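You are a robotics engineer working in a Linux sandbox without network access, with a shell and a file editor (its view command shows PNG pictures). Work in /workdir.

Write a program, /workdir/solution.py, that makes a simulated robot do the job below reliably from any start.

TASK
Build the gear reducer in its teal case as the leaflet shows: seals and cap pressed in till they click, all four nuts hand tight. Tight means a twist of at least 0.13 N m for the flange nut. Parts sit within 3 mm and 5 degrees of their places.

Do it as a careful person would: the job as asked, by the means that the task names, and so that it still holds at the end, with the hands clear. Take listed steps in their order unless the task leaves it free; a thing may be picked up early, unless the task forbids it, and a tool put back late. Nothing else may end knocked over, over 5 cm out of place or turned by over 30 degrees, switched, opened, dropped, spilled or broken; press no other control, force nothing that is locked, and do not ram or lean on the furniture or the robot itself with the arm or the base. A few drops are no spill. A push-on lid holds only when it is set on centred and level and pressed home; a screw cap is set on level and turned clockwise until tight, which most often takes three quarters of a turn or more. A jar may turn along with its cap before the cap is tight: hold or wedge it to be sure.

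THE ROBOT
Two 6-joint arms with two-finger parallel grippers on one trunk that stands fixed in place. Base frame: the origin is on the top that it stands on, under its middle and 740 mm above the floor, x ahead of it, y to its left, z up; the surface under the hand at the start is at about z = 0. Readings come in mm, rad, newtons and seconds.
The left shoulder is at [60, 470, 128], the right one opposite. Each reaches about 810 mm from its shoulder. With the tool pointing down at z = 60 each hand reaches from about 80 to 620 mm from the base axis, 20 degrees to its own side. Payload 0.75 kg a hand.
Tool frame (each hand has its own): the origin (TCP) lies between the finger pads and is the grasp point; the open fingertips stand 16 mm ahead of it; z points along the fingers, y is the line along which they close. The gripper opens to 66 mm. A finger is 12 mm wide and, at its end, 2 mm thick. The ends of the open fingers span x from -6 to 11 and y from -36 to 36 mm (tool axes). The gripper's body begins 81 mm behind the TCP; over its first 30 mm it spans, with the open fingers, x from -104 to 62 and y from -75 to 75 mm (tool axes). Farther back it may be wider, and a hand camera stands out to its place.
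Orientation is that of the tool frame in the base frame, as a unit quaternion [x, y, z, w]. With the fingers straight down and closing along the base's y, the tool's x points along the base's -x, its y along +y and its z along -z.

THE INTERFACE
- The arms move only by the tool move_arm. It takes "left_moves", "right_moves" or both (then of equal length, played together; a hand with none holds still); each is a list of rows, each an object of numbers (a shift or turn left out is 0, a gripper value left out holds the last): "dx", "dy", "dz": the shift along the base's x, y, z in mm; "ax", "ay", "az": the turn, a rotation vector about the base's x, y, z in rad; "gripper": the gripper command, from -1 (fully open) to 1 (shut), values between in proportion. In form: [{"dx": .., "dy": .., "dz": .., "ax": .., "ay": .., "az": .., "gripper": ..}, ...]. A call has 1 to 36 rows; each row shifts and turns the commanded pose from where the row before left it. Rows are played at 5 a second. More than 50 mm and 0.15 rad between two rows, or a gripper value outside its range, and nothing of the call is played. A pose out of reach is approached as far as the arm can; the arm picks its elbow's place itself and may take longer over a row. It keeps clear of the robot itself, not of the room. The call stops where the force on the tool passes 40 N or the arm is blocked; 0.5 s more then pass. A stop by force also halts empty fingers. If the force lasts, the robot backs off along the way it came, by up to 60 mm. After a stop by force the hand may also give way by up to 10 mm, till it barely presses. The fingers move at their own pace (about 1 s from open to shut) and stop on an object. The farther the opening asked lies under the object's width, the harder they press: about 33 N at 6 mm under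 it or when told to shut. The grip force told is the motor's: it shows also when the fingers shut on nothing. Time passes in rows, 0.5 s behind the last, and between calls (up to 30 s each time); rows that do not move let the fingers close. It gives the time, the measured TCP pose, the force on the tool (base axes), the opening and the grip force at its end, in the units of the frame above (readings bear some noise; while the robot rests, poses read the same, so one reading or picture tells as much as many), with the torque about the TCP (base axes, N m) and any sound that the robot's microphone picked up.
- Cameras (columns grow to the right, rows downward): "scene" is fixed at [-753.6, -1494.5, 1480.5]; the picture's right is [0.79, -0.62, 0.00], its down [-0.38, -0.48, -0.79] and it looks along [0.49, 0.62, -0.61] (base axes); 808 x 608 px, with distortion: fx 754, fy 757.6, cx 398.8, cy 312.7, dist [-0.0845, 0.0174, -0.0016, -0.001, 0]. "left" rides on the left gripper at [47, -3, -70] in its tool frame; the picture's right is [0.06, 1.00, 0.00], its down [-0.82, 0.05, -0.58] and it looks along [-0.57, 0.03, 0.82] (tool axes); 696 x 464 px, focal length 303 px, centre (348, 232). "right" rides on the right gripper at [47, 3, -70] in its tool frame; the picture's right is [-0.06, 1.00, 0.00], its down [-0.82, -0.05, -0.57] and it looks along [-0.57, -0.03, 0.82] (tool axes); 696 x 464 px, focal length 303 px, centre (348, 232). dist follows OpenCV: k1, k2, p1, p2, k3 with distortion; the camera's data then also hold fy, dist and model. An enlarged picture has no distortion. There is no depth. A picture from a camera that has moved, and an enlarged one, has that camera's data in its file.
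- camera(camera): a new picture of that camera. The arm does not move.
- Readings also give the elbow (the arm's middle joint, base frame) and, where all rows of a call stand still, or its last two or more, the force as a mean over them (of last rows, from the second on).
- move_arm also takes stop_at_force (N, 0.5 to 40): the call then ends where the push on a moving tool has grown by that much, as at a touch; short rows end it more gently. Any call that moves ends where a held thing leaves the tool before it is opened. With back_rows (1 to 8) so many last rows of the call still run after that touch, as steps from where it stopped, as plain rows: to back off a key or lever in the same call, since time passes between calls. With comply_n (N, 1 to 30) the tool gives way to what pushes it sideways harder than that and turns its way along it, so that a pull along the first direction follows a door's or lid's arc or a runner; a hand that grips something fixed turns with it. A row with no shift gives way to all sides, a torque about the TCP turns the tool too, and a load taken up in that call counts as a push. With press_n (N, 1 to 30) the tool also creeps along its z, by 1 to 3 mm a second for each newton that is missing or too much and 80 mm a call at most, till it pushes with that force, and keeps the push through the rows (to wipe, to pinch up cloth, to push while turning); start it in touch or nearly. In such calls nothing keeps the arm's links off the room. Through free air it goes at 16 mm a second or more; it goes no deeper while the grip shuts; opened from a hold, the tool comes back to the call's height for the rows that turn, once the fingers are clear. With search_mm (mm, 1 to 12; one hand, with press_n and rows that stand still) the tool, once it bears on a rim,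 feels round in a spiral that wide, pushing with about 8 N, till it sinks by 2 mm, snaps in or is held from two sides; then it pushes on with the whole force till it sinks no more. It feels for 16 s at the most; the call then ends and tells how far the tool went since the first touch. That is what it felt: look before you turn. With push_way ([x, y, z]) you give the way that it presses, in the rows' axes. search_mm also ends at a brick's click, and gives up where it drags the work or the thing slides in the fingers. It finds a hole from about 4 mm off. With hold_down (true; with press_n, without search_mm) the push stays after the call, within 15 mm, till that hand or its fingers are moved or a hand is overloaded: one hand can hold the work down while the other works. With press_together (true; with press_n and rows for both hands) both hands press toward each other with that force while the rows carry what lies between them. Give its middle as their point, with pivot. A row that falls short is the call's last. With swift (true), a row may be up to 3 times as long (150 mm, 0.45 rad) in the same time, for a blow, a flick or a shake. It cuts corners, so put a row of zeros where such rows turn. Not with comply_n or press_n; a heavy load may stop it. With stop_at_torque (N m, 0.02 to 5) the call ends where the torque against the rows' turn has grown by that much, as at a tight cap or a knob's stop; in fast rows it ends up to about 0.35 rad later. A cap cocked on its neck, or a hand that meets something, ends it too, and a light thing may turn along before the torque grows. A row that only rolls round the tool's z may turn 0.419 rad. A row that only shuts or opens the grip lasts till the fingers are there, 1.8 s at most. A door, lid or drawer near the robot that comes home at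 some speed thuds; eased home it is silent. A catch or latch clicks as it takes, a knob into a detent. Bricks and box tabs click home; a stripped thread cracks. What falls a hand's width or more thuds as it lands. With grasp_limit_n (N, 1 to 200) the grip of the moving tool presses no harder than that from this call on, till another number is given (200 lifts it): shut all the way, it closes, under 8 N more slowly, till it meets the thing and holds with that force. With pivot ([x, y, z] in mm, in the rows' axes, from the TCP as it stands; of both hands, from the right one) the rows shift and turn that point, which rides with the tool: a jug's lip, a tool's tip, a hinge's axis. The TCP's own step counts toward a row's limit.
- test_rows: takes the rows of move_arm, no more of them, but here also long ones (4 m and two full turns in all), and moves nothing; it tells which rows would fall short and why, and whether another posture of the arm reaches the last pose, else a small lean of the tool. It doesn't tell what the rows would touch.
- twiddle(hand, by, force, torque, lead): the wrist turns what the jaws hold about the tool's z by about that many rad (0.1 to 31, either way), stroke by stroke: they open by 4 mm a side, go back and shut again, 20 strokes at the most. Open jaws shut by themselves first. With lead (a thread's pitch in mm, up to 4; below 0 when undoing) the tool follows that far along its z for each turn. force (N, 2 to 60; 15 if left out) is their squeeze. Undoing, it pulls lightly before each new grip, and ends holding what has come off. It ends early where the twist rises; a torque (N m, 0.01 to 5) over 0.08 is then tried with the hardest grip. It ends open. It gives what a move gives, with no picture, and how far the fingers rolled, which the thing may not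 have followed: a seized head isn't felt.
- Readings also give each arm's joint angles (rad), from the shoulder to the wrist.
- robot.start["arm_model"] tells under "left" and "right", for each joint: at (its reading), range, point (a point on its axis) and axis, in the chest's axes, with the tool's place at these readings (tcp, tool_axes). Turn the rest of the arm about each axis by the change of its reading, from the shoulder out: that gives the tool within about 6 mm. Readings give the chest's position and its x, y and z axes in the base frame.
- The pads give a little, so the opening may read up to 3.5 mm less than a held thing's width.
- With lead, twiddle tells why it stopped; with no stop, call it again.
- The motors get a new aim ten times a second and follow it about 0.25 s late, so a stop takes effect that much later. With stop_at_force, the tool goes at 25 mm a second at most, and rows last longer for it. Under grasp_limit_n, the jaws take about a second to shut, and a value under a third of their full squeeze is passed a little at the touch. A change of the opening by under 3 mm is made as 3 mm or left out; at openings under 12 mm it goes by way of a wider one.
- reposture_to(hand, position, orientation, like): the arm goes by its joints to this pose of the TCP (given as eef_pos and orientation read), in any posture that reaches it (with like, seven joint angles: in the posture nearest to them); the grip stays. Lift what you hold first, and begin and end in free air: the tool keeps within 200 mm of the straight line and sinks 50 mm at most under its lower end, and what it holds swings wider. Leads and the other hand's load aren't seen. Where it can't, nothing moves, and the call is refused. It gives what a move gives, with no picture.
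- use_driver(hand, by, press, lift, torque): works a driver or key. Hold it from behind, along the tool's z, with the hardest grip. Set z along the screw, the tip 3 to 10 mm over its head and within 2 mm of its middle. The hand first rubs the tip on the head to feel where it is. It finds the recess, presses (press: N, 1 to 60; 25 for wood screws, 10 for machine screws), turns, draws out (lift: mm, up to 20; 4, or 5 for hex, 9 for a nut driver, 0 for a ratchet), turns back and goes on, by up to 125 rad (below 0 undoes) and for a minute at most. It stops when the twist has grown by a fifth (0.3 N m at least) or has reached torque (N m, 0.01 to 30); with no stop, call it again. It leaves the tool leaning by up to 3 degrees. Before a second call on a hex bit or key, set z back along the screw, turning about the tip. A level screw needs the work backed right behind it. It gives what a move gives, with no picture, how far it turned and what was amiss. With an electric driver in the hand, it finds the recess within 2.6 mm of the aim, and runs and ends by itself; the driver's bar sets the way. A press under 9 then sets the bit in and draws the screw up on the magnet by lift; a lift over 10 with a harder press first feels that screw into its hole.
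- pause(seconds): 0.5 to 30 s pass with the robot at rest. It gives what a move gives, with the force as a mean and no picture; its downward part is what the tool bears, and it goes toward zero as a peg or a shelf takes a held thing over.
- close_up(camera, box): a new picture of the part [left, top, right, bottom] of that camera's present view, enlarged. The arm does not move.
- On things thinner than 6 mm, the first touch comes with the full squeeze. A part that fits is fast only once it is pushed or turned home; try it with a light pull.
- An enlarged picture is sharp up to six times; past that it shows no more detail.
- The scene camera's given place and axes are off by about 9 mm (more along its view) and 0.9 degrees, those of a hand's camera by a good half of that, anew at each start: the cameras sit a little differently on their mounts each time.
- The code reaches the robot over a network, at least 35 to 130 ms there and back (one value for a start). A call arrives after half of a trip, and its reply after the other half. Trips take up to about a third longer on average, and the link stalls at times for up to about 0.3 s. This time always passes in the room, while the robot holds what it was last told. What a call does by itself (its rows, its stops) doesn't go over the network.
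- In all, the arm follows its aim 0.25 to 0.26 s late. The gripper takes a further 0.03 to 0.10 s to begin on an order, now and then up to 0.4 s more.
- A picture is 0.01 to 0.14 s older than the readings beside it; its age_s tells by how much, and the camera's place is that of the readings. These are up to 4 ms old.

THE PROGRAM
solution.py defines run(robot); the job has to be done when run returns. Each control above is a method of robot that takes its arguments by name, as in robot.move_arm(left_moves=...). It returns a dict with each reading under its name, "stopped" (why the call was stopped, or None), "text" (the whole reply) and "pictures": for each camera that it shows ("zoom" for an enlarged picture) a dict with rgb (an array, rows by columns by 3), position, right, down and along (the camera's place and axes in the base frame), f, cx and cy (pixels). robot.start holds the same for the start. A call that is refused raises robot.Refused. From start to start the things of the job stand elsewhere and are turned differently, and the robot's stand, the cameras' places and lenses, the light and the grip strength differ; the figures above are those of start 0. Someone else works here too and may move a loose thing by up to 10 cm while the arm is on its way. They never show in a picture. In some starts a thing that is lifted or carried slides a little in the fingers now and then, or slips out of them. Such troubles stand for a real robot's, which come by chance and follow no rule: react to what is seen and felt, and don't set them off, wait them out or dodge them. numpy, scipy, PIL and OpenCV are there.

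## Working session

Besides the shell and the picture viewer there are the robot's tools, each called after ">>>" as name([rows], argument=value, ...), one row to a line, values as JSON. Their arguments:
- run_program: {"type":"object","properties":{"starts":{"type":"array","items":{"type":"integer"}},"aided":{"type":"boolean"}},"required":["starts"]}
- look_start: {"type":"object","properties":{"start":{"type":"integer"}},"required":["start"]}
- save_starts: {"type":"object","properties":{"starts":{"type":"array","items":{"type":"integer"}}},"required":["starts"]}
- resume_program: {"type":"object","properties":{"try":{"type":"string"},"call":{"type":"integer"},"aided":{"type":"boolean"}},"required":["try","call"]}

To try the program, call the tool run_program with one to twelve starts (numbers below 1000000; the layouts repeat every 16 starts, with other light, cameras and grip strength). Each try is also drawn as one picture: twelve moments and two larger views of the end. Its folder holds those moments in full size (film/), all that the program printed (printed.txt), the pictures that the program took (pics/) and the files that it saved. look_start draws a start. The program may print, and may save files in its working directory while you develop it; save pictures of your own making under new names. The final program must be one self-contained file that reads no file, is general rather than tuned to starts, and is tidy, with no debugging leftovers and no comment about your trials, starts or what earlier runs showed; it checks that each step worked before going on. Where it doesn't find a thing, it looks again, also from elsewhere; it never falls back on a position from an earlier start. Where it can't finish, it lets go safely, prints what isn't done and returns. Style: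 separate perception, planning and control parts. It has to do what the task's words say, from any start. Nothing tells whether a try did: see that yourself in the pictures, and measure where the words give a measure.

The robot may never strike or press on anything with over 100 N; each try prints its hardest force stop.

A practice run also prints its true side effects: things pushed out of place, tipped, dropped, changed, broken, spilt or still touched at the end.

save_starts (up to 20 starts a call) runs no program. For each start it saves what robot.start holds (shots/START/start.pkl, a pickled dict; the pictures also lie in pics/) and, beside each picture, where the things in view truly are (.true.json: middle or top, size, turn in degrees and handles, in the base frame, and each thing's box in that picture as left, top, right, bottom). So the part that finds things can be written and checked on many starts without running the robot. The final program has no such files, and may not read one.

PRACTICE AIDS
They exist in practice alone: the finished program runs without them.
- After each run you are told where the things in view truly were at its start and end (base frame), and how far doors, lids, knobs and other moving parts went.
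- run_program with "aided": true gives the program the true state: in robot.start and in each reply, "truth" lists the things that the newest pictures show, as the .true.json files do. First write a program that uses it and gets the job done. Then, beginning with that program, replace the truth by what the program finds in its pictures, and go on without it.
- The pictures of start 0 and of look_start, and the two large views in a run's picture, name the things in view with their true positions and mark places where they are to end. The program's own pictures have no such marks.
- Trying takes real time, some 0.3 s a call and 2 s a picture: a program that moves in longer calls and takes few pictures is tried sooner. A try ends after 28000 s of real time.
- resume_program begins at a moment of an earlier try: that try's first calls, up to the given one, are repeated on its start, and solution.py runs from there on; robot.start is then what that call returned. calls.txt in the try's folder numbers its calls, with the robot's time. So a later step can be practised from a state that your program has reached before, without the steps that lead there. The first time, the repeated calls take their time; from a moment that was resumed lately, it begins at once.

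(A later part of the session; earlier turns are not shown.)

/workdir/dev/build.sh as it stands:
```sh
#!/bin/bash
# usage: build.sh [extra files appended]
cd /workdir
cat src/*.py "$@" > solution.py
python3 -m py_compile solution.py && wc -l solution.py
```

```bash
cd /workdir; ls; wc -l src/*; cat dev/b.sh
```

```text
__pycache__
dev
lay.py
pics
runs
shots
solution.py
src
start0
   124 src/a_geometry.py
   112 src/b_edges.py
    60 src/c_arm.py
    68 src/d_shapes.py
   403 src/d_zparts.py
   188 src/e_vision.py
    83 src/f_calibration.py
   174 src/g_scene.py
   164 src/g_survey.py
   268 src/h_plan.py
   270 src/k_hand.py
   107 src/l_cell.py
   422 src/m_skills.py
   216 src/n_job.py
  2659 total
#!/bin/bash
# dev build: src + devtools + experiment
cd /workdir; dev/build.sh dev/devtools.py "$@" && python3 -m pyflakes solution.py 2>/dev/null | grep -v 'redefinition\|imported but' | head
```

```bash
cd /workdir; cat src/a_geometry.py src/b_edges.py
```

```text
"""Builds the gear reducer with two soft arms and their hand cameras.

The file has four parts: geometry (frames and the shapes of the parts), perception (pictures to
poses), planning (grasps, reach and routes) and control (motions, skills and the leaflet's steps).
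Lengths are in mm and angles in rad. Poses are 4 x 4 matrices.
"""
from dataclasses import dataclass, replace
from functools import cache
from itertools import islice

import cv2
import numpy as np
from scipy.spatial.transform import Rotation

# ======================================================================================
# GEOMETRY: frames
# ======================================================================================

X, Y, Z = np.eye(3)
TOOL_DOWN = np.diag([-1.0, 1.0, -1.0])
rad = np.radians


def pose(position=(0, 0, 0), axes=np.eye(3)):
    matrix = np.eye(4)
    matrix[:3, :3], matrix[:3, 3] = axes, position
    return matrix


def turn(vector):
    return cv2.Rodrigues(np.asarray(vector, float))[0]


def turn_vector(axes):
    return Rotation.from_matrix(axes).as_rotvec()


def inverse(frame):
    return pose(-frame[:3, :3].T @ frame[:3, 3], frame[:3, :3].T)


def carry(frame, points):
    """Points given in a frame, expressed in its parent."""
    return np.asarray(points, float) @ frame[:3, :3].T + frame[:3, 3]


def nudged(frame, step):
    """A frame shifted by step[:3] and turned about its own origin by step[3:] (parent's axes)."""
    return pose(frame[:3, 3] + step[:3], turn(step[3:]) @ frame[:3, :3])


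def difference(goal, frame):
    """The step that nudges a frame onto the goal."""
    return np.r_[goal[:3, 3] - frame[:3, 3], turn_vector(goal[:3, :3] @ frame[:3, :3].T)]


def shifted(frame, shift):
    return pose(frame[:3, 3] + shift, frame[:3, :3])


def raised(frame, height):
    return shifted(frame, height * Z)


def spun(frame, angle):
    """A frame turned about its own z."""
    return frame @ pose(axes=turn(angle * Z))


def turned_about(frame, point, vector):
    """A frame turned by a rotation vector about a point of its parent."""
    return pose(point + turn(vector) @ (frame[:3, 3] - point), turn(vector) @ frame[:3, :3])


def length(vector):
    return float(np.linalg.norm(vector))


def unit(vectors):
    vectors = np.asarray(vectors, float)
    return vectors / np.maximum(np.linalg.norm(vectors, axis=-1, keepdims=True), 1e-12)


def turn_between(a, b):
    """The shortest turn that takes direction a to direction b."""
    axis = np.cross(unit(a), unit(b))
    return turn(unit(axis) * np.arctan2(length(axis), unit(a) @ unit(b)))


def lean_of(frame):
    """The angle between a frame's z and the vertical."""
    return float(np.arccos(np.clip(frame[2, 2], -1, 1)))


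def heading(vector):
    return float(np.arctan2(vector[1], vector[0]))


def radial(angle):
    angle = np.asarray(angle, float)
    return np.stack([np.cos(angle), np.sin(angle), 0 * angle], -1)


def wrap(angle, period=2 * np.pi):
    return (angle + period / 2) % period - period / 2


def cross_matrix(v):
    return np.array([[0, -v[2], v[1]], [v[2], 0, -v[0]], [-v[1], v[0], 0]])


def spread(shift, tilt, lift=None, spin=None):
    """Covariance of a pose that is known to so many mm and degrees (sideways, upward; tilt, spin)."""
    lift, spin = shift if lift is None else lift, tilt if spin is None else spin
    return np.diag(np.r_[shift, shift, lift, rad([tilt, tilt, spin])] ** 2)


def moved_origin(arm):
    """Maps a step about one point to the same motion about a point that lies 'arm' away."""
    matrix = np.eye(6)
    matrix[:3, 3:] = -cross_matrix(arm)
    return matrix



# ======================================================================================
# GEOMETRY: outlines
# ======================================================================================

# How the colour changes when an edge is crossed outward, as weights on log brightness,
# log red/green and log green/blue. ANY stands for a change of any kind.
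BRIGHTER, DARKER = (1.0, 0, 0), (-1.0, 0, 0)
REDDER, LESS_RED = (0, 1.0, 0), (0, -1.0, 0)
WARMER, LESS_YELLOW = (0, 0.8, 1.2), (0, 0, -1.0)
ANY = (0, 0, 0)


@dataclass
class Outline:
    """Edge points of a shape with the edge's direction, the way across it and the colour change."""
    points: np.ndarray
    along: np.ndarray
    across: np.ndarray
    cue: np.ndarray

    def __getitem__(self, keep):
        return Outline(self.points[keep], self.along[keep], self.across[keep], self.cue[keep])

    def __len__(self):
        return len(self.points)

    def placed(self, frame):
        axes = frame[:3, :3].T
        return Outline(carry(frame, self.points), self.along @ axes, self.across @ axes, self.cue)

    def as_hole(self):
        return Outline(self.points, self.along, -self.across, self.cue)

    def faces(self, eye, least=0.0):
        """Which points have their outward side turned to the eye."""
        return (unit(eye - self.points) * self.across).sum(1) > least

    def shaded(self, eye):
        """The edges of a top face: those that face the eye border on a dark side."""
        return Outline(self.points, self.along, self.across, np.where(self.faces(eye)[:, None], DARKER, self.cue))

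    @staticmethod
    def join(pieces):
        return Outline(*(np.vstack([getattr(piece, name) for piece in pieces])
                         for name in ("points", "along", "across", "cue")))


def arc(radius, z, cue, count=40, centre=(0, 0), span=(0, 2 * np.pi)):
    outward = radial(span[0] + (np.arange(count) + 0.5) / count * (span[1] - span[0]))
    return Outline(np.r_[centre, z] + radius * outward, np.cross(Z, outward), outward, np.tile(cue, (count, 1)))


def segment(start, end, across, cue, count):
    start, end = np.asarray(start, float), np.asarray(end, float)
    points = start + ((np.arange(count) + 0.5) / count)[:, None] * (end - start)
    return Outline(points, *(np.tile(row, (count, 1)).astype(float) for row in (unit(end - start), across, cue)))


def flanks(radius, low, high, eye, cue, count, centre=(0, 0)):
    """The two lines that bound an upright cylinder as the eye sees it."""
    towards = eye[:2] - centre
    half = np.arccos(min(1.0, radius / length(towards)))
    lines = []
    for outward in radial(heading(towards) + np.array([half, -half])):
        foot = np.r_[centre, 0] + radius * outward
        lines.append(segment(foot + low * Z, foot + high * Z, outward, cue, count))
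    return Outline.join(lines)[np.full(2 * count, half > 0.3)]


@dataclass
class Oval:
    """The hull of two circles on the y axis."""
    y_large: float
    r_large: float
    y_small: float
    r_small: float

    @property
    def taper(self):
        return np.arcsin((self.r_large - self.r_small) / (self.y_small - self.y_large))

    def grown(self, by):
        return Oval(self.y_large, self.r_large + by, self.y_small, self.r_small + by)

    def distance(self, points):
        """Signed distance from the oval, seen from above."""
        x, y = abs(points[..., 0]), points[..., 1]
        nearest = np.clip(y - x * np.tan(self.taper), self.y_large, self.y_small)
        return np.hypot(x, y - nearest) - self.r_large + (nearest - self.y_large) * np.sin(self.taper)

    def outline(self, z, cue, count=24):
        taper = self.taper
        pieces = [arc(self.r_large, z, cue, 2 * count, (0, self.y_large), (np.pi - taper, 2 * np.pi + taper)),
                  arc(self.r_small, z, cue, 3 * count // 2, (0, self.y_small), (taper, np.pi - taper))]
        for outward in radial([taper, np.pi - taper]):
            pieces.append(segment([0, self.y_large, z] + self.r_large * outward,
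                                  [0, self.y_small, z] + self.r_small * outward, outward, cue, count))
        return Outline.join(pieces)


def from_block(across, along):
    """The signed distance from a prism, given those from its side and from its ends."""
    return np.hypot(np.maximum(across, 0), np.maximum(along, 0)) + np.minimum(np.maximum(across, along), 0)


SIGHT_STEPS = np.cumsum(1.5 * 1.07 ** np.arange(27))


def in_sight(points, eye, solid):
    """Whether the lines from points to the eye miss a solid, given as a test on points."""
    return ~solid(points[:, None] + SIGHT_STEPS[:, None] * unit(eye - points)[:, None]).any(1)
```

```bash
cd /workdir; cat src/c_arm.py src/d_shapes.py src/d_zparts.py
```

```text
# ======================================================================================
# GEOMETRY: the arm
# ======================================================================================

JOINTS = [0, 1, 3, 4, 5, 6]


class Kinematics:
    """An arm's joints: waist, shoulder, elbow, forearm roll, wrist pitch and wrist roll."""

    def __init__(self, model, chest):
        points, angles = np.array(model["point"]) + chest, model["at"]
        self.shoulder, elbow, wrist = points[1], points[3], points[5]
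        upper = elbow - self.shoulder
        self.upper, self.fore, self.hand = length(upper), length(wrist - elbow), length(model["tcp"] + chest - wrist)
        self.crook = np.arctan2(upper @ radial(heading(wrist - self.shoulder)), upper[2]) - angles[1]
        self.low, self.high = np.array(model["range"])[JOINTS].T

    def chain(self, q):
        """The tool's pose, each joint's axis and a point on each axis."""
        waist = turn(q[0] * Z)
        forearm = waist @ turn((q[1] + q[2]) * Y)
        rolled = forearm @ turn(q[3] * Z)
        tool = rolled @ turn(q[4] * Y) @ turn(q[5] * Z)
        elbow = self.shoulder + self.upper * waist @ [np.sin(q[1] + self.crook), 0, np.cos(q[1] + self.crook)]
        wrist = elbow + self.fore * forearm[:, 2]
        axes = np.array([Z, waist[:, 1], waist[:, 1], forearm[:, 2], rolled[:, 1], tool[:, 2]])
        points = np.array([self.shoulder, self.shoulder, elbow, wrist, wrist, wrist])
        return pose(wrist + self.hand * tool[:, 2], tool), axes, points

    def tool(self, q):
        return self.chain(q)[0]

    def jacobian(self, q):
        tool, axes, points = self.chain(q)
        return np.c_[np.cross(axes, tool[:3, 3] - points), axes].T

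    def with_joints_held(self, q, held_at, held, point):
        """Joint angles that put a point of the tool where q puts it, while some joints stay behind."""
        slopes = np.diag([1, 1, 1, 25, 25, 25]) @ moved_origin(self.tool(q)[:3, :3] @ point) @ self.jacobian(q)
        step = np.where(held, held_at - q, 0)
        if not held.all():
            step[~held] = np.linalg.lstsq(slopes[:, ~held], -slopes @ step, rcond=None)[0]
        return q + step

    def stretch(self, tool):
        """How much of the arm's length a pose leaves unused."""
        return self.upper + self.fore - length(tool[:3, 3] - self.hand * tool[:3, 2] - self.shoulder)

    def solve(self, tool):
        """Joint angles for a pose, elbow up. A pose too far away gives the arm at full stretch."""
        way = tool[:3, 3] - self.hand * tool[:3, 2] - self.shoulder
        span = min(length(way), self.upper + self.fore - 0.01)
        slope = np.arctan2(np.hypot(way[0], way[1]), way[2])
        upper = slope - np.arccos((span ** 2 + self.upper ** 2 - self.fore ** 2) / (2 * span * self.upper))
        fore = slope + np.arccos((span ** 2 + self.fore ** 2 - self.upper ** 2) / (2 * span * self.fore))
        rest = (turn(heading(way) * Z) @ turn(fore * Y)).T @ tool[:3, :3]
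        return np.array([heading(way), upper - self.crook, fore - upper + self.crook, heading(rest[:, 2]),
                         np.arccos(np.clip(rest[2, 2], -1, 1)), np.arctan2(rest[2, 1], -rest[2, 0])])

# ======================================================================================
# GEOMETRY: the case and the hand
# ======================================================================================

# The case's frame lies on the table under the layshaft, with y towards the input shaft.
OUTPUT, LAY, INPUT = -58.0, 0.0, 48.0
PLATE_TOP, FLOOR, RIM, STUD_TOP = 8.07, 23.87, 67.2, 103.0
PLATE = np.array([[-83.4, -134.3, 0], [83.4, -134.3, 0], [83.4, 108, 0], [-83.4, 108, 0]])
INSIDE, OUTSIDE = Oval(-57.73, 51.36, 47.77, 37.08), Oval(-57.73, 57.72, 47.77, 44.4)
STUDS = np.array([[-63.65, -57.6], [63.65, -57.6], [-50.85, 43.95], [50.85, 43.95]])
POCKETS = {OUTPUT: 24.37, LAY: 18.12, INPUT: 18.12}


def from_studs(points):
    return np.linalg.norm(points[..., None, :2] - STUDS, axis=-1).min(-1)


def in_case_wall(points):
    studs = from_studs(points)
    wall = (INSIDE.distance(points) > 0) & (OUTSIDE.distance(points) < 0) | (studs < 11)
    return wall & (points[..., 2] < RIM - 0.5) | (studs < 5) & (points[..., 2] < STUD_TOP)


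def plate_outline(eye):
    pieces = []
    for start, end in zip(PLATE, np.roll(PLATE, -1, 0)):
        outward, count = np.cross(unit(end - start), Z), int(length(end - start) / 6)
        foot = segment(start, end, outward, BRIGHTER, count // 2)
        pieces += [segment(start + PLATE_TOP * Z, end + PLATE_TOP * Z, outward, WARMER, count), foot[foot.faces(eye, 0.25)]]
    return Outline.join(pieces)


def rim_outline():
    outside = OUTSIDE.outline(RIM, LESS_RED)
    pieces = [INSIDE.outline(RIM, REDDER), outside[from_studs(outside.points) > 18]]
    for stud in STUDS:
        outward = 0 if stud[0] > 0 else np.pi
        pieces.append(arc(11.12, RIM, LESS_RED, 8, stud, (outward - 1.4, outward + 1.4)))
    return Outline.join(pieces)


def empty_case(eye):
    pockets = [arc(radius, FLOOR, REDDER, 36, (0, y)) for y, radius in POCKETS.items()]
    outline = Outline.join(pockets + [rim_outline(), plate_outline(eye)])
    return outline[in_sight(outline.points, eye, in_case_wall)]


# A finger in the tool's frame, with y counted from its pad: the corners of its tip and of its root.
TIP, PAD = 16.0, 3.0
FINGER = np.array([[8.3, 0, TIP], [-1.7, 0, TIP], [8.3, 1.57, TIP], [-15.7, 3.94, -20], [13.6, 22.3, -20]])


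def finger_outline(opening):
    pieces = []
    for side in (1, -1):
        near, far, back, far_root, near_root = (FINGER + opening / 2 * Y) * (1, side, 1)
        pieces += [segment(near, far, -side * Y, BRIGHTER, 14),
                   segment(far + 0.05 * (far_root - far), far_root, -side * Y, BRIGHTER, 20),
                   segment(back + 0.03 * (near_root - back), back + 0.6 * (near_root - back), X + Z, BRIGHTER, 20),
                   segment(near + 0.5 * side * Y, near + 1.3 * side * Y, X + Z, BRIGHTER, 3)]
    return Outline.join(pieces)


def finger_hulls(opening):
    """Corners of the two fingers as far back as the camera sees them."""
    corners = np.vstack([FINGER, [[-1.7, 1.6, TIP], [11, 0, -45], [17, 40, -50], [-24, 4, -45], [-26, 42, -50]]])
    return [(corners + opening / 2 * Y) * (1, side, 1) for side in (1, -1)]

# ======================================================================================
# GEOMETRY: the parts
# ======================================================================================


class Prism:
    """An upright piece of a thing, between the heights low and high."""

    def distance(self, points, footed=False):
        """Signed distance from the piece. A footed piece reaches down to the table."""
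        along = points[..., 2] - self.high
        return from_block(self.across(points), along if footed else np.maximum(along, self.low - points[..., 2]))

    def corners(self):
        return np.vstack([self.border() + z * Z for z in (self.low, self.high)])


@dataclass
class Tube(Prism):
    """A round piece. A drawn tube's flanks belong to the part's outline."""
    inner: float
    outer: float
    low: float
    high: float
    centre: tuple = (0.0, 0.0)
    drawn: bool = True

    def across(self, points):
        radius = np.hypot(points[..., 0] - self.centre[0], points[..., 1] - self.centre[1])
        return np.maximum(radius - self.outer, self.inner - radius if self.inner else -np.inf)

    def border(self):
        return arc(self.outer, 0, ANY, 24, self.centre).points


class Hexagon(Tube):
    """A piece with six flats, one of them across the x axis."""

    def across(self, points):
        flats = (points @ radial(np.arange(6) * np.pi / 3).T).max(-1)
        return np.maximum(flats - self.outer, self.inner - np.hypot(points[..., 0], points[..., 1]))


@dataclass
class Block(Prism):
    half: tuple
    low: float
    high: float
    centre: tuple = (0.0, 0.0)
    drawn = False

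    def across(self, points):
        return from_block(*np.moveaxis(abs(points[..., :2] - self.centre) - self.half, -1, 0))

    def border(self):
        return np.c_[np.array([[1, 1], [-1, 1], [-1, -1], [1, -1]]) * self.half + self.centre, np.zeros(4)]


class Wedge(Block):
    """A block whose top slopes down to the table on the side of -x."""

    def distance(self, points, footed=False):
        run = points[..., 0] - self.centre[0] + self.half[0]
        slope = np.arctan2(self.high, 2 * self.half[0])
        return np.maximum(super().distance(points, footed), (points[..., 2] - 3) * np.cos(slope) - run * np.sin(slope))


@dataclass
class Wall(Prism):
    """A piece that follows the case's wall."""
    low: float
    high: float
    drawn = False

    def across(self, points):
        return np.maximum(OUTSIDE.distance(points), -INSIDE.distance(points))

    def border(self):
        return OUTSIDE.outline(0, ANY, 8).points


@dataclass(frozen=True)
class Grip:
    """Where the pads close on a part: between two heights, on something of this width."""
    width: float
    low: float
    high: float
    aside: float = 0.0          # how far the pads' middle lies off the centre, along their line
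    centre: tuple = (0.0, 0.0)
    facings: tuple = ()         # in the part's frame; any will do if none is given
    room: float = 7.0           # the gap on each side before the fingers close
    ease: float = 7.0           # the gap on each side after they have let go
    toll: float = 0.0           # how much less it is liked than the usual grip


@dataclass(eq=False)
class Part:
    """A kind of thing. Its frame lies in its underside, on its axis."""
    name: str
    pieces: list
    edges: list = ()
    grips: list = ()
    swatches: list = ()         # (colour, points) as seen from above
    fold: int = 0               # how often its outline repeats in a turn; 0 if it is round
    tumbles: tuple = ()         # the angles at which it lies when it has fallen over
    side_grips: list = ()       # further grips for when it has fallen over
    matt: bool = False          # whether its sides look darker than its top
    reaches: tuple = (1.5, 1.0, 0.8, 0.6, 0.5)      # how far its edges are looked for, round by round
    plain: float = 0.45         # the share of its edges that shows in a close view when it is there

    def __post_init__(self):
        self.hull = np.vstack([piece.corners() for piece in self.pieces])
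        self.height = float(self.hull[:, 2].max())
        self.radius = float(np.hypot(*self.hull[:, :2].T).max())

    def distance(self, points, footed=False):
        return np.min([piece.distance(points, footed) for piece in self.pieces], axis=0)

    def resting(self, tilt, spin):
        """The part's pose on the table, with its top fallen by this tilt towards this direction."""
        axes = turn(spin * Z) @ turn(tilt * Y)
        return pose(-(self.hull @ axes[2]).min() * Z, axes)

    def __call__(self, eye):
        """The part's edges that an eye can see."""
        sides = [flanks(tube.outer, tube.low + 1, tube.high - 1, eye, ANY, int(tube.high - tube.low) // 2, tube.centre)
                 for tube in self.pieces if tube.drawn and tube.high - tube.low > 5]
        edges = Outline.join(self.edges)
        outline = Outline.join([edges.shaded(eye) if self.matt else edges] + sides)
        return outline[in_sight(outline.points, eye, lambda points: self.distance(points) < -0.4)]


def ring(radius, z, centre=(0, 0)):
    return arc(radius, z, ANY, 12, centre).points


def grid(xs, ys, z):
    return np.array([[x, y, z] for x in xs for y in ys], float)


def teeth(count, root, tip, z):
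    """The tooth flanks on a gear's face, with a gap on the x axis."""
    pieces = []
    for angle in (np.arange(count) + 0.5) * 2 * np.pi / count:
        for side in (1, -1):
            pieces.append(segment([root + 0.8, 1.6 * side, z], [tip - 0.5, 0.7 * side, z], side * Y, ANY, 2)
                          .placed(pose(axes=turn(angle * Z))))
    return Outline.join(pieces)


def hexagon(across, z):
    sides = [segment([across / 2, -across * 0.25, z], [across / 2, across * 0.25, z], X, ANY, 6)]
    return Outline.join([sides[0].placed(pose(axes=turn(k * np.pi / 3 * Z))) for k in range(6)])


def wall_grips(bore, outer, height):
    """Grips on a ring with one finger in its bore, where it must not jam when it opens."""
    chord = np.sqrt(bore ** 2 - 6 ** 2)
    return [Grip(outer - chord, height - 5, height, side * (outer + chord) / 2,
                 room=min(7.0, chord - 0.8), ease=min(7.0, chord - 2.6), toll=6) for side in (1, -1)]


def bearing(name, bore, inner_ring, outer_ring, outer, height):
    return Part(name, [Tube(bore, outer, 0, height, drawn=False)],
                [arc(inner_ring, height - 0.45, REDDER), arc(outer_ring, height - 0.45, LESS_RED, 60),
                 arc(outer, height - 0.6, ANY, 30), arc(bore, height - 0.6, ANY, 20)],
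                [Grip(2 * outer, height - 6, height)] + wall_grips(bore, outer, height),
                [("red", ring((inner_ring + outer_ring) / 2, height)), ("not red", ring(bore - 3, height)),
                 ("table", ring(outer + 9, 0))])


def seal(name, bore, outer):
    return Part(name, [Tube(bore, outer, 0, 8)],
                [arc(outer, 7, ANY, 60), arc(outer, 0.8, ANY, 60), arc(bore, 7, ANY, 30), arc(bore, 0.8, ANY, 30)],
                [Grip(2 * outer, 3, 8)] + wall_grips(bore, outer, 8),
                [("black", ring(outer - 5, 8)), ("not black", ring(bore - 5, 4)), ("table", ring(outer + 7, 0))])


SMALL_BEARING = bearing("small bearing", 7.55, 10.1, 15.05, 17.5, 11)
LARGE_BEARING = bearing("large bearing", 12.55, 15.25, 20.65, 23.5, 12)
SMALL_SEAL, LARGE_SEAL = seal("small seal", 7.65, 19), seal("large seal", 12.65, 25)

CAP = Part("cap", [Tube(0, 19, 0, 8)], [arc(19, 7, ANY, 60), arc(19, 0.6, LESS_YELLOW, 60)], [Grip(38, 3, 8)],
           [("yellow", ring(14, 8)), ("not rough", ring(5, 8)), ("table", ring(26, 0))])

SLEEVE = Part("sleeve", [Tube(12.7, 16.1, 0, 16.5, drawn=False)],
              [arc(16.1, 15.7, ANY, 60), arc(12.7, 15.7, ANY, 50), arc(16.1, 0.5, ANY, 30)],
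              [Grip(32.2, 6, 16.5)] + wall_grips(12.7, 16.1, 16.5),
              [("rough", ring(14.5, 14)), ("dim", ring(7, 8)), ("not rough", ring(2, 8)), ("table", ring(26, 0))],
              plain=0.55)

NUT = Part("nut", [Tube(5.3, 10.6, 0, 2.3), Hexagon(5.3, 8.5, 2.3, 12, drawn=False)],
           [hexagon(15.8, 12), hexagon(17, 11.25), hexagon(17, 2.6)]
           + [arc(radius, z, ANY, 30) for radius, z in ((5.93, 12), (5.32, 11.3), (5.32, 0.3), (10.5, 2.1), (10.8, 0.3))],
           [Grip(17, 4.5, 12, facings=tuple(np.pi / 6 + np.arange(6) * np.pi / 3), room=6),
            Grip(18, 4, 12, room=5, toll=7)],
           [("grey", ring(7, 12)), ("rough", ring(5, 12)), ("dim", ring(1.5, 12)), ("table", ring(19, 0))],
           fold=6, reaches=(0.7, 0.5, 0.35, 0.3, 0.3), plain=0.58)

KEY = Outline.join([segment([14.5, -2.2, 33], [14.5, 2.2, 33], X, ANY, 8)]
                   + [segment([12.5, 2.65 * side, 33], [14.2, 2.65 * side, 33], side * Y, ANY, 8) for side in (1, -1)]
                   + [segment([14.55, 2.65 * side, 18], [14.55, 2.65 * side, 31], side * Y, ANY, 8) for side in (1, -1)])
HOLLOW_SHAFT = Part("hollow shaft", [Tube(8, 12.25, 14, 88), Tube(8, 15.5, 11.5, 14), Tube(8, 12.25, 0, 11.5)],
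                    [arc(7.85, 86.8, BRIGHTER, 40), arc(12.25, 86.7, ANY, 50), arc(15.5, 13.4, ANY, 50), arc(12.25, 1, ANY, 30)],
                    [Grip(24.5, 68, 88)],
                    [("rough", ring(9, 88)), ("grey", ring(10, 88)), ("dim", ring(3, 88)), ("not table", ring(5, 70)), ("not table", ring(14, 12))],
                    tumbles=(rad(92.5),), side_grips=[Grip(24.5, 74, 84), Grip(24.5, 42, 52)])

PINION = Part("input pinion",
              [Tube(0, 7.25, 57.5, 104), Tube(0, 10, 48, 57.5), Tube(0, 11.5, 30, 48, drawn=False),
               Tube(0, 10, 10.5, 30), Tube(0, 7.25, 0, 10.5), Tube(14.5, 15.8, 30, 48)],
              [arc(7.25, 103.2, ANY, 30), arc(10, 56.7, ANY, 30), arc(10, 48, ANY, 20), arc(10, 11.2, ANY, 20),
               arc(7.25, 1, ANY, 20), teeth(14, 11.5, 16, 48)],
              [Grip(14.5, 82, 104)],
              [("grey", ring(3, 104)), ("not grey", ring(22, 104)), ("rough", ring(13, 48)), ("grey", ring(12, 48)),
               ("not rough", ring(27, 42))],
              fold=14, tumbles=(rad(98),),
              side_grips=[Grip(14.5, 90, 98), Grip(14.5, 62, 72), Grip(31, 34, 44, toll=2), Grip(20, 14, 24, toll=4)])

LAYSHAFT = Part("layshaft",
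                [Tube(0, 7.25, 57.5, 68), Tube(0, 10, 46, 57.5), Tube(0, 33, 34, 46, drawn=False), Tube(0, 15, 13, 34),
                 Tube(0, 10, 10.5, 13), Tube(0, 7.25, 0, 10.5), Tube(35, 35.8, 34, 46)],
                [arc(7.25, 66.8, ANY, 24), arc(9.7, 57.4, ANY, 24), arc(27, 45.7, BRIGHTER, 60), arc(13, 45.7, ANY, 30),
                 arc(7.25, 1, ANY, 20), teeth(34, 31.3, 35.8, 45.7)],
                [Grip(20, 47.5, 57.5)],
                [("grey", ring(21, 46)), ("rough", ring(34, 44)), ("table", ring(50, 30))], fold=34, tumbles=(rad(50),),
                side_grips=[Grip(14.5, 59.5, 68, toll=6)])

KEYWAY = Outline.join([segment([16.2, -3.3, 26], [16.2, 3.3, 26], X, ANY, 10)]
                      + [segment([13, 3.9 * side, 26], [15.8, 3.9 * side, 26], side * Y, ANY, 6) for side in (1, -1)])
WHEEL = Part("wheel", [Tube(12.6, 19.2, 0, 26, drawn=False), Tube(12.6, 45.5, 0, 9, drawn=False), Tube(36.2, 45.5, 0, 12)],
             [arc(13.1, 26, ANY, 40, span=(0.4, 2 * np.pi - 0.4)), arc(18.9, 26, ANY, 50), arc(36.2, 12, ANY, 80),
              arc(41.1, 12, ANY, 44, span=(-np.pi / 44, 87 * np.pi / 44)), teeth(44, 40.7, 45, 12)],
             [Grip(38.4, 14.5, 26)],
             [("bronze", ring(29, 12)), ("rough", ring(43, 12)), ("dim", ring(5, 20)), ("table", ring(56, 0))],
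             fold=44)


def between_ears(oval, z):
    outline = oval.outline(z, ANY)
    return outline[from_studs(outline.points) > 17]


# For each boss of the cover: its place and the radii of its opening, its mouth and its outside.
BOSSES = [(-57.75, 17.0, 25.55, 28.45), (0.0, 11.5, 19.15, 22.85), (47.7, 11.5, 19.15, 22.85)]
EAR_TOP, BOSS_TOP = 16.0, 23.0
COVER_SIDE = between_ears(Oval(-57.6, 58.05, 47.55, 44.2), 6.3)
COVER = Part("cover",
             [Tube(mouth, outer, 6, BOSS_TOP, (0, y), drawn=False) for y, _, mouth, outer in BOSSES]
             + [Tube(5.5, 10.9, 0, EAR_TOP, tuple(stud), drawn=False) for stud in STUDS]
             + [Tube(opening, radius, 0, 6, (0, y), drawn=False) for (y, opening, _, _), radius in zip(BOSSES, (57.5, 50, 44))],
             [arc(mouth, BOSS_TOP, DARKER, 36, (0, y)).as_hole() for y, _, mouth, _ in BOSSES]
             + [arc(outer, BOSS_TOP, DARKER, 36, (0, y)) for y, _, _, outer in BOSSES]
             + [arc(5.43, EAR_TOP, ANY, 20, stud).as_hole() for stud in STUDS]
             + [arc(10.85, EAR_TOP, ANY, 24, stud) for stud in STUDS] + [COVER_SIDE],
             [Grip(45.6, 9, 23, facings=(np.pi / 2, -np.pi / 2), room=6)],
             [("teal", OUTSIDE.grown(-6).outline(4, ANY, 4).points), ("not teal", COVER_SIDE.points[::6] * (1.15, 1.07, 0)),
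              ("teal", np.vstack([ring(8, 14, stud)[::2] for stud in STUDS]))], fold=1, matt=True)

GASKET = Part("gasket",
              [Tube(5.6, 11.3, 0, 2, tuple(stud)) for stud in STUDS] + [Wall(0, 2)],
              [between_ears(Oval(-57.1, 58.25, 47.73, 44.4), 2), Oval(-57.66, 50.72, 48.4, 36.6).outline(2, ANY).as_hole()]
              + [arc(5.42, 2, ANY, 24, stud).as_hole() for stud in STUDS]
              + [arc(11.48, 2, ANY, 16, stud, np.pi * (stud[0] < 0) + np.array([-1.3, 1.3])) for stud in STUDS],
              [Grip(7.5, low, 2, centre=(side * 46.9, 4.0), toll=toll,
                    facings=(side * OUTSIDE.taper + np.pi / 2, side * OUTSIDE.taper - np.pi / 2))
               for low, toll in ((-3, 0), (0.1, 20)) for side in (1, -1)],
              [("green", OUTSIDE.grown(-3.3).outline(2, ANY, 6).points + 5 * Z), ("not green", ring(25, 7)),
               ("green", np.vstack([ring(8, 7, stud)[::2] for stud in STUDS]))], fold=1, matt=True)

CASE = Part("case",
            [Block((83.4, 121.15), 0, PLATE_TOP, (0, -13.15)), Wall(0, RIM)]
            + [Tube(0, 11.1, 0, RIM, tuple(stud), drawn=False) for stud in STUDS]
            + [Tube(0, 4.9, RIM, STUD_TOP, tuple(stud)) for stud in STUDS],
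            [arc(radius, FLOOR, REDDER, 36, (0, y)) for y, radius in POCKETS.items()] + [rim_outline()])
MAST = Part("mast", [Tube(0, 55, 0, 40), Tube(0, 35, 0, 600)])
PEDESTAL = Part("arm's foot", [Tube(0, 108, 0, 22), Tube(0, 65, 0, 170)])
RACK_FLOOR = 4.0
RACK = Part("rack", [Block((27, 103), 0, 14)], fold=2,
            swatches=[("pale", grid((-18, 18), range(-90, 91, 20), 12)), ("not pale", grid((-34, 34), range(-90, 91, 20), 12)),
                      ("not pale", grid((-15, 0, 15), (-112, 112), 12))])
TRAY = Part("tray", [Block((80, 78), 0, 3, (0, -13))] + [Block((80, 4), 0, 10, (0, y)) for y in (-85, -11, 59)])
LEAFLET = Part("leaflet", [Wedge((58, 213), 0, 275, (57, 0))], fold=1,
               swatches=[("pale", grid((4,), range(-200, 201, 25), 6)), ("not table", grid((20, 40), range(-200, 201, 50), 30)),
                         ("table", grid((-8,), range(-200, 201, 25), 0)), ("table", grid((0, 12), (-226, 226), 0))])


@dataclass(eq=False)
class Item:
    """A thing and where it is."""
    part: Part
    pose: np.ndarray

    @property
    def place(self):
        return self.pose[:3, 3]

    @property
    def middle(self):
        return carry(self.pose, self.part.height / 2 * Z)

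    @property
    def grips(self):
        return self.part.grips if self.upright else [*self.part.grips, *self.part.side_grips]

    @property
    def hull(self):
        return carry(self.pose, self.part.hull)

    @property
    def footprint(self):
        return cv2.convexHull(self.hull[:, :2].astype(np.float32))

    @property
    def upright(self):
        return lean_of(self.pose) < rad(20)

    def distance(self, points, footed=False):
        return self.part.distance(carry(inverse(self.pose), points), footed and self.upright)

    def outline(self, eye):
        return self.part(carry(inverse(self.pose), eye)).placed(self.pose)


class Bench:
    """Everything on the table."""

    def __init__(self, case, fixtures):
        self.case, self.fixtures, self.loose, self.fitted = Item(CASE, case), fixtures, [], []
        self.bare_spots = []        # (place, radius) of patches of bare table

    def things(self, ignore=()):
        return [item for item in [self.case] + self.fixtures + self.fitted + self.loose if item not in ignore]

    def fitted_one(self, part):
        return next((item for item in self.fitted if item.part is part), None)

    def on_case(self, item):
        return item.place[2] > PLATE_TOP + 4 and self.case.part.pieces[0].across(carry(inverse(self.case.pose), item.place)) < 0

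    def grounds(self, part, frame):
        """The heights of what a part may rest on at this place."""
        if part is GASKET:
            return TRAY.height, 0.0
        in_rack = any(item.part is RACK and item.distance(frame[:3, 3], footed=True) < -8 for item in self.fixtures)
        return (RACK_FLOOR if in_rack and part.tumbles and lean_of(frame) < rad(20) else 0.0,)

    def has_room_for(self, item):
        """Whether a part's place is not taken by something else."""
        bearers = (TRAY,) if item.part is GASKET else (RACK,) if item.place[2] > 0 and item.upright else ()
        own = item.footprint
        others = [other.footprint for other in self.things([item]) if other.part not in bearers]
        return all(cv2.intersectConvexConvex(own, other)[0] < 0.3 * min(cv2.contourArea(own), cv2.contourArea(other))
                   for other in others)

    def free_spots(self, item):
        """Places on the table with room around them for a part."""
        radius = np.linalg.norm((item.hull - item.middle)[:, :2], axis=1).max()
        clearance = self.clearance([item], radius + 22)
        return [place for place, bare in self.bare_spots if bare > radius and clearance(place[None]) >= radius + 22]

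    def clearance(self, ignore=(), enough=12.0):
        """A function that tells how near points come to anything on their way down from above."""
        boxes = [(item, item.hull[:, :2].min(0) - enough, item.hull.max(0) + enough) for item in self.things(ignore)]

        def nearest(points):
            least, low, high = enough, points.min(0), points.max(0)
            for item, start, end in boxes:
                if (high[:2] > start).all() and (low < end).all():
                    near = points[(points[:, :2] > start).all(1) & (points < end).all(1)]
                    least = min(least, item.distance(near, footed=True).min(initial=enough))
            return least
        return nearest

    def covers(self, points, eye, ignore=()):
        """Whether the case or its parts stand between points and an eye."""
        items = [item for item in [self.case] + self.fitted if item not in ignore]

        def solid(probes):
            inside = np.zeros(probes.shape[:-1], bool)
            for item in items:
                near = ((probes > item.hull.min(0)) & (probes < item.hull.max(0))).all(-1)
                inside[near] |= item.distance(probes[near]) < -0.4
            return inside
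        return ~in_sight(points, eye, solid)

    def uncovered(self, item):
        """The shape of a fitted part without the edges that the rest of the assembly covers."""
        def shape(eye):
            outline = item.part(eye)
            return outline[~self.covers(carry(item.pose, outline.points), carry(item.pose, eye), ignore=[item])]
        return shape

    def assembly(self, eye):
        """The edges of the case and its parts that an eye sees, as a shape in the case's frame."""
        into_case = inverse(self.case.pose)
        outline = Outline.join([item.outline(eye) for item in [self.case] + self.fitted])
        closed = RIM + 3.5 if self.fitted_one(COVER) else RIM + 0.5 if self.fitted_one(GASKET) else 0
        outline = Outline.join([outline[outline.points[:, 2] > closed],
                                plate_outline(carry(into_case, eye)).placed(self.case.pose)])
        outline = outline[~self.covers(outline.points, eye)].placed(into_case)
        return lambda _eye: outline
```

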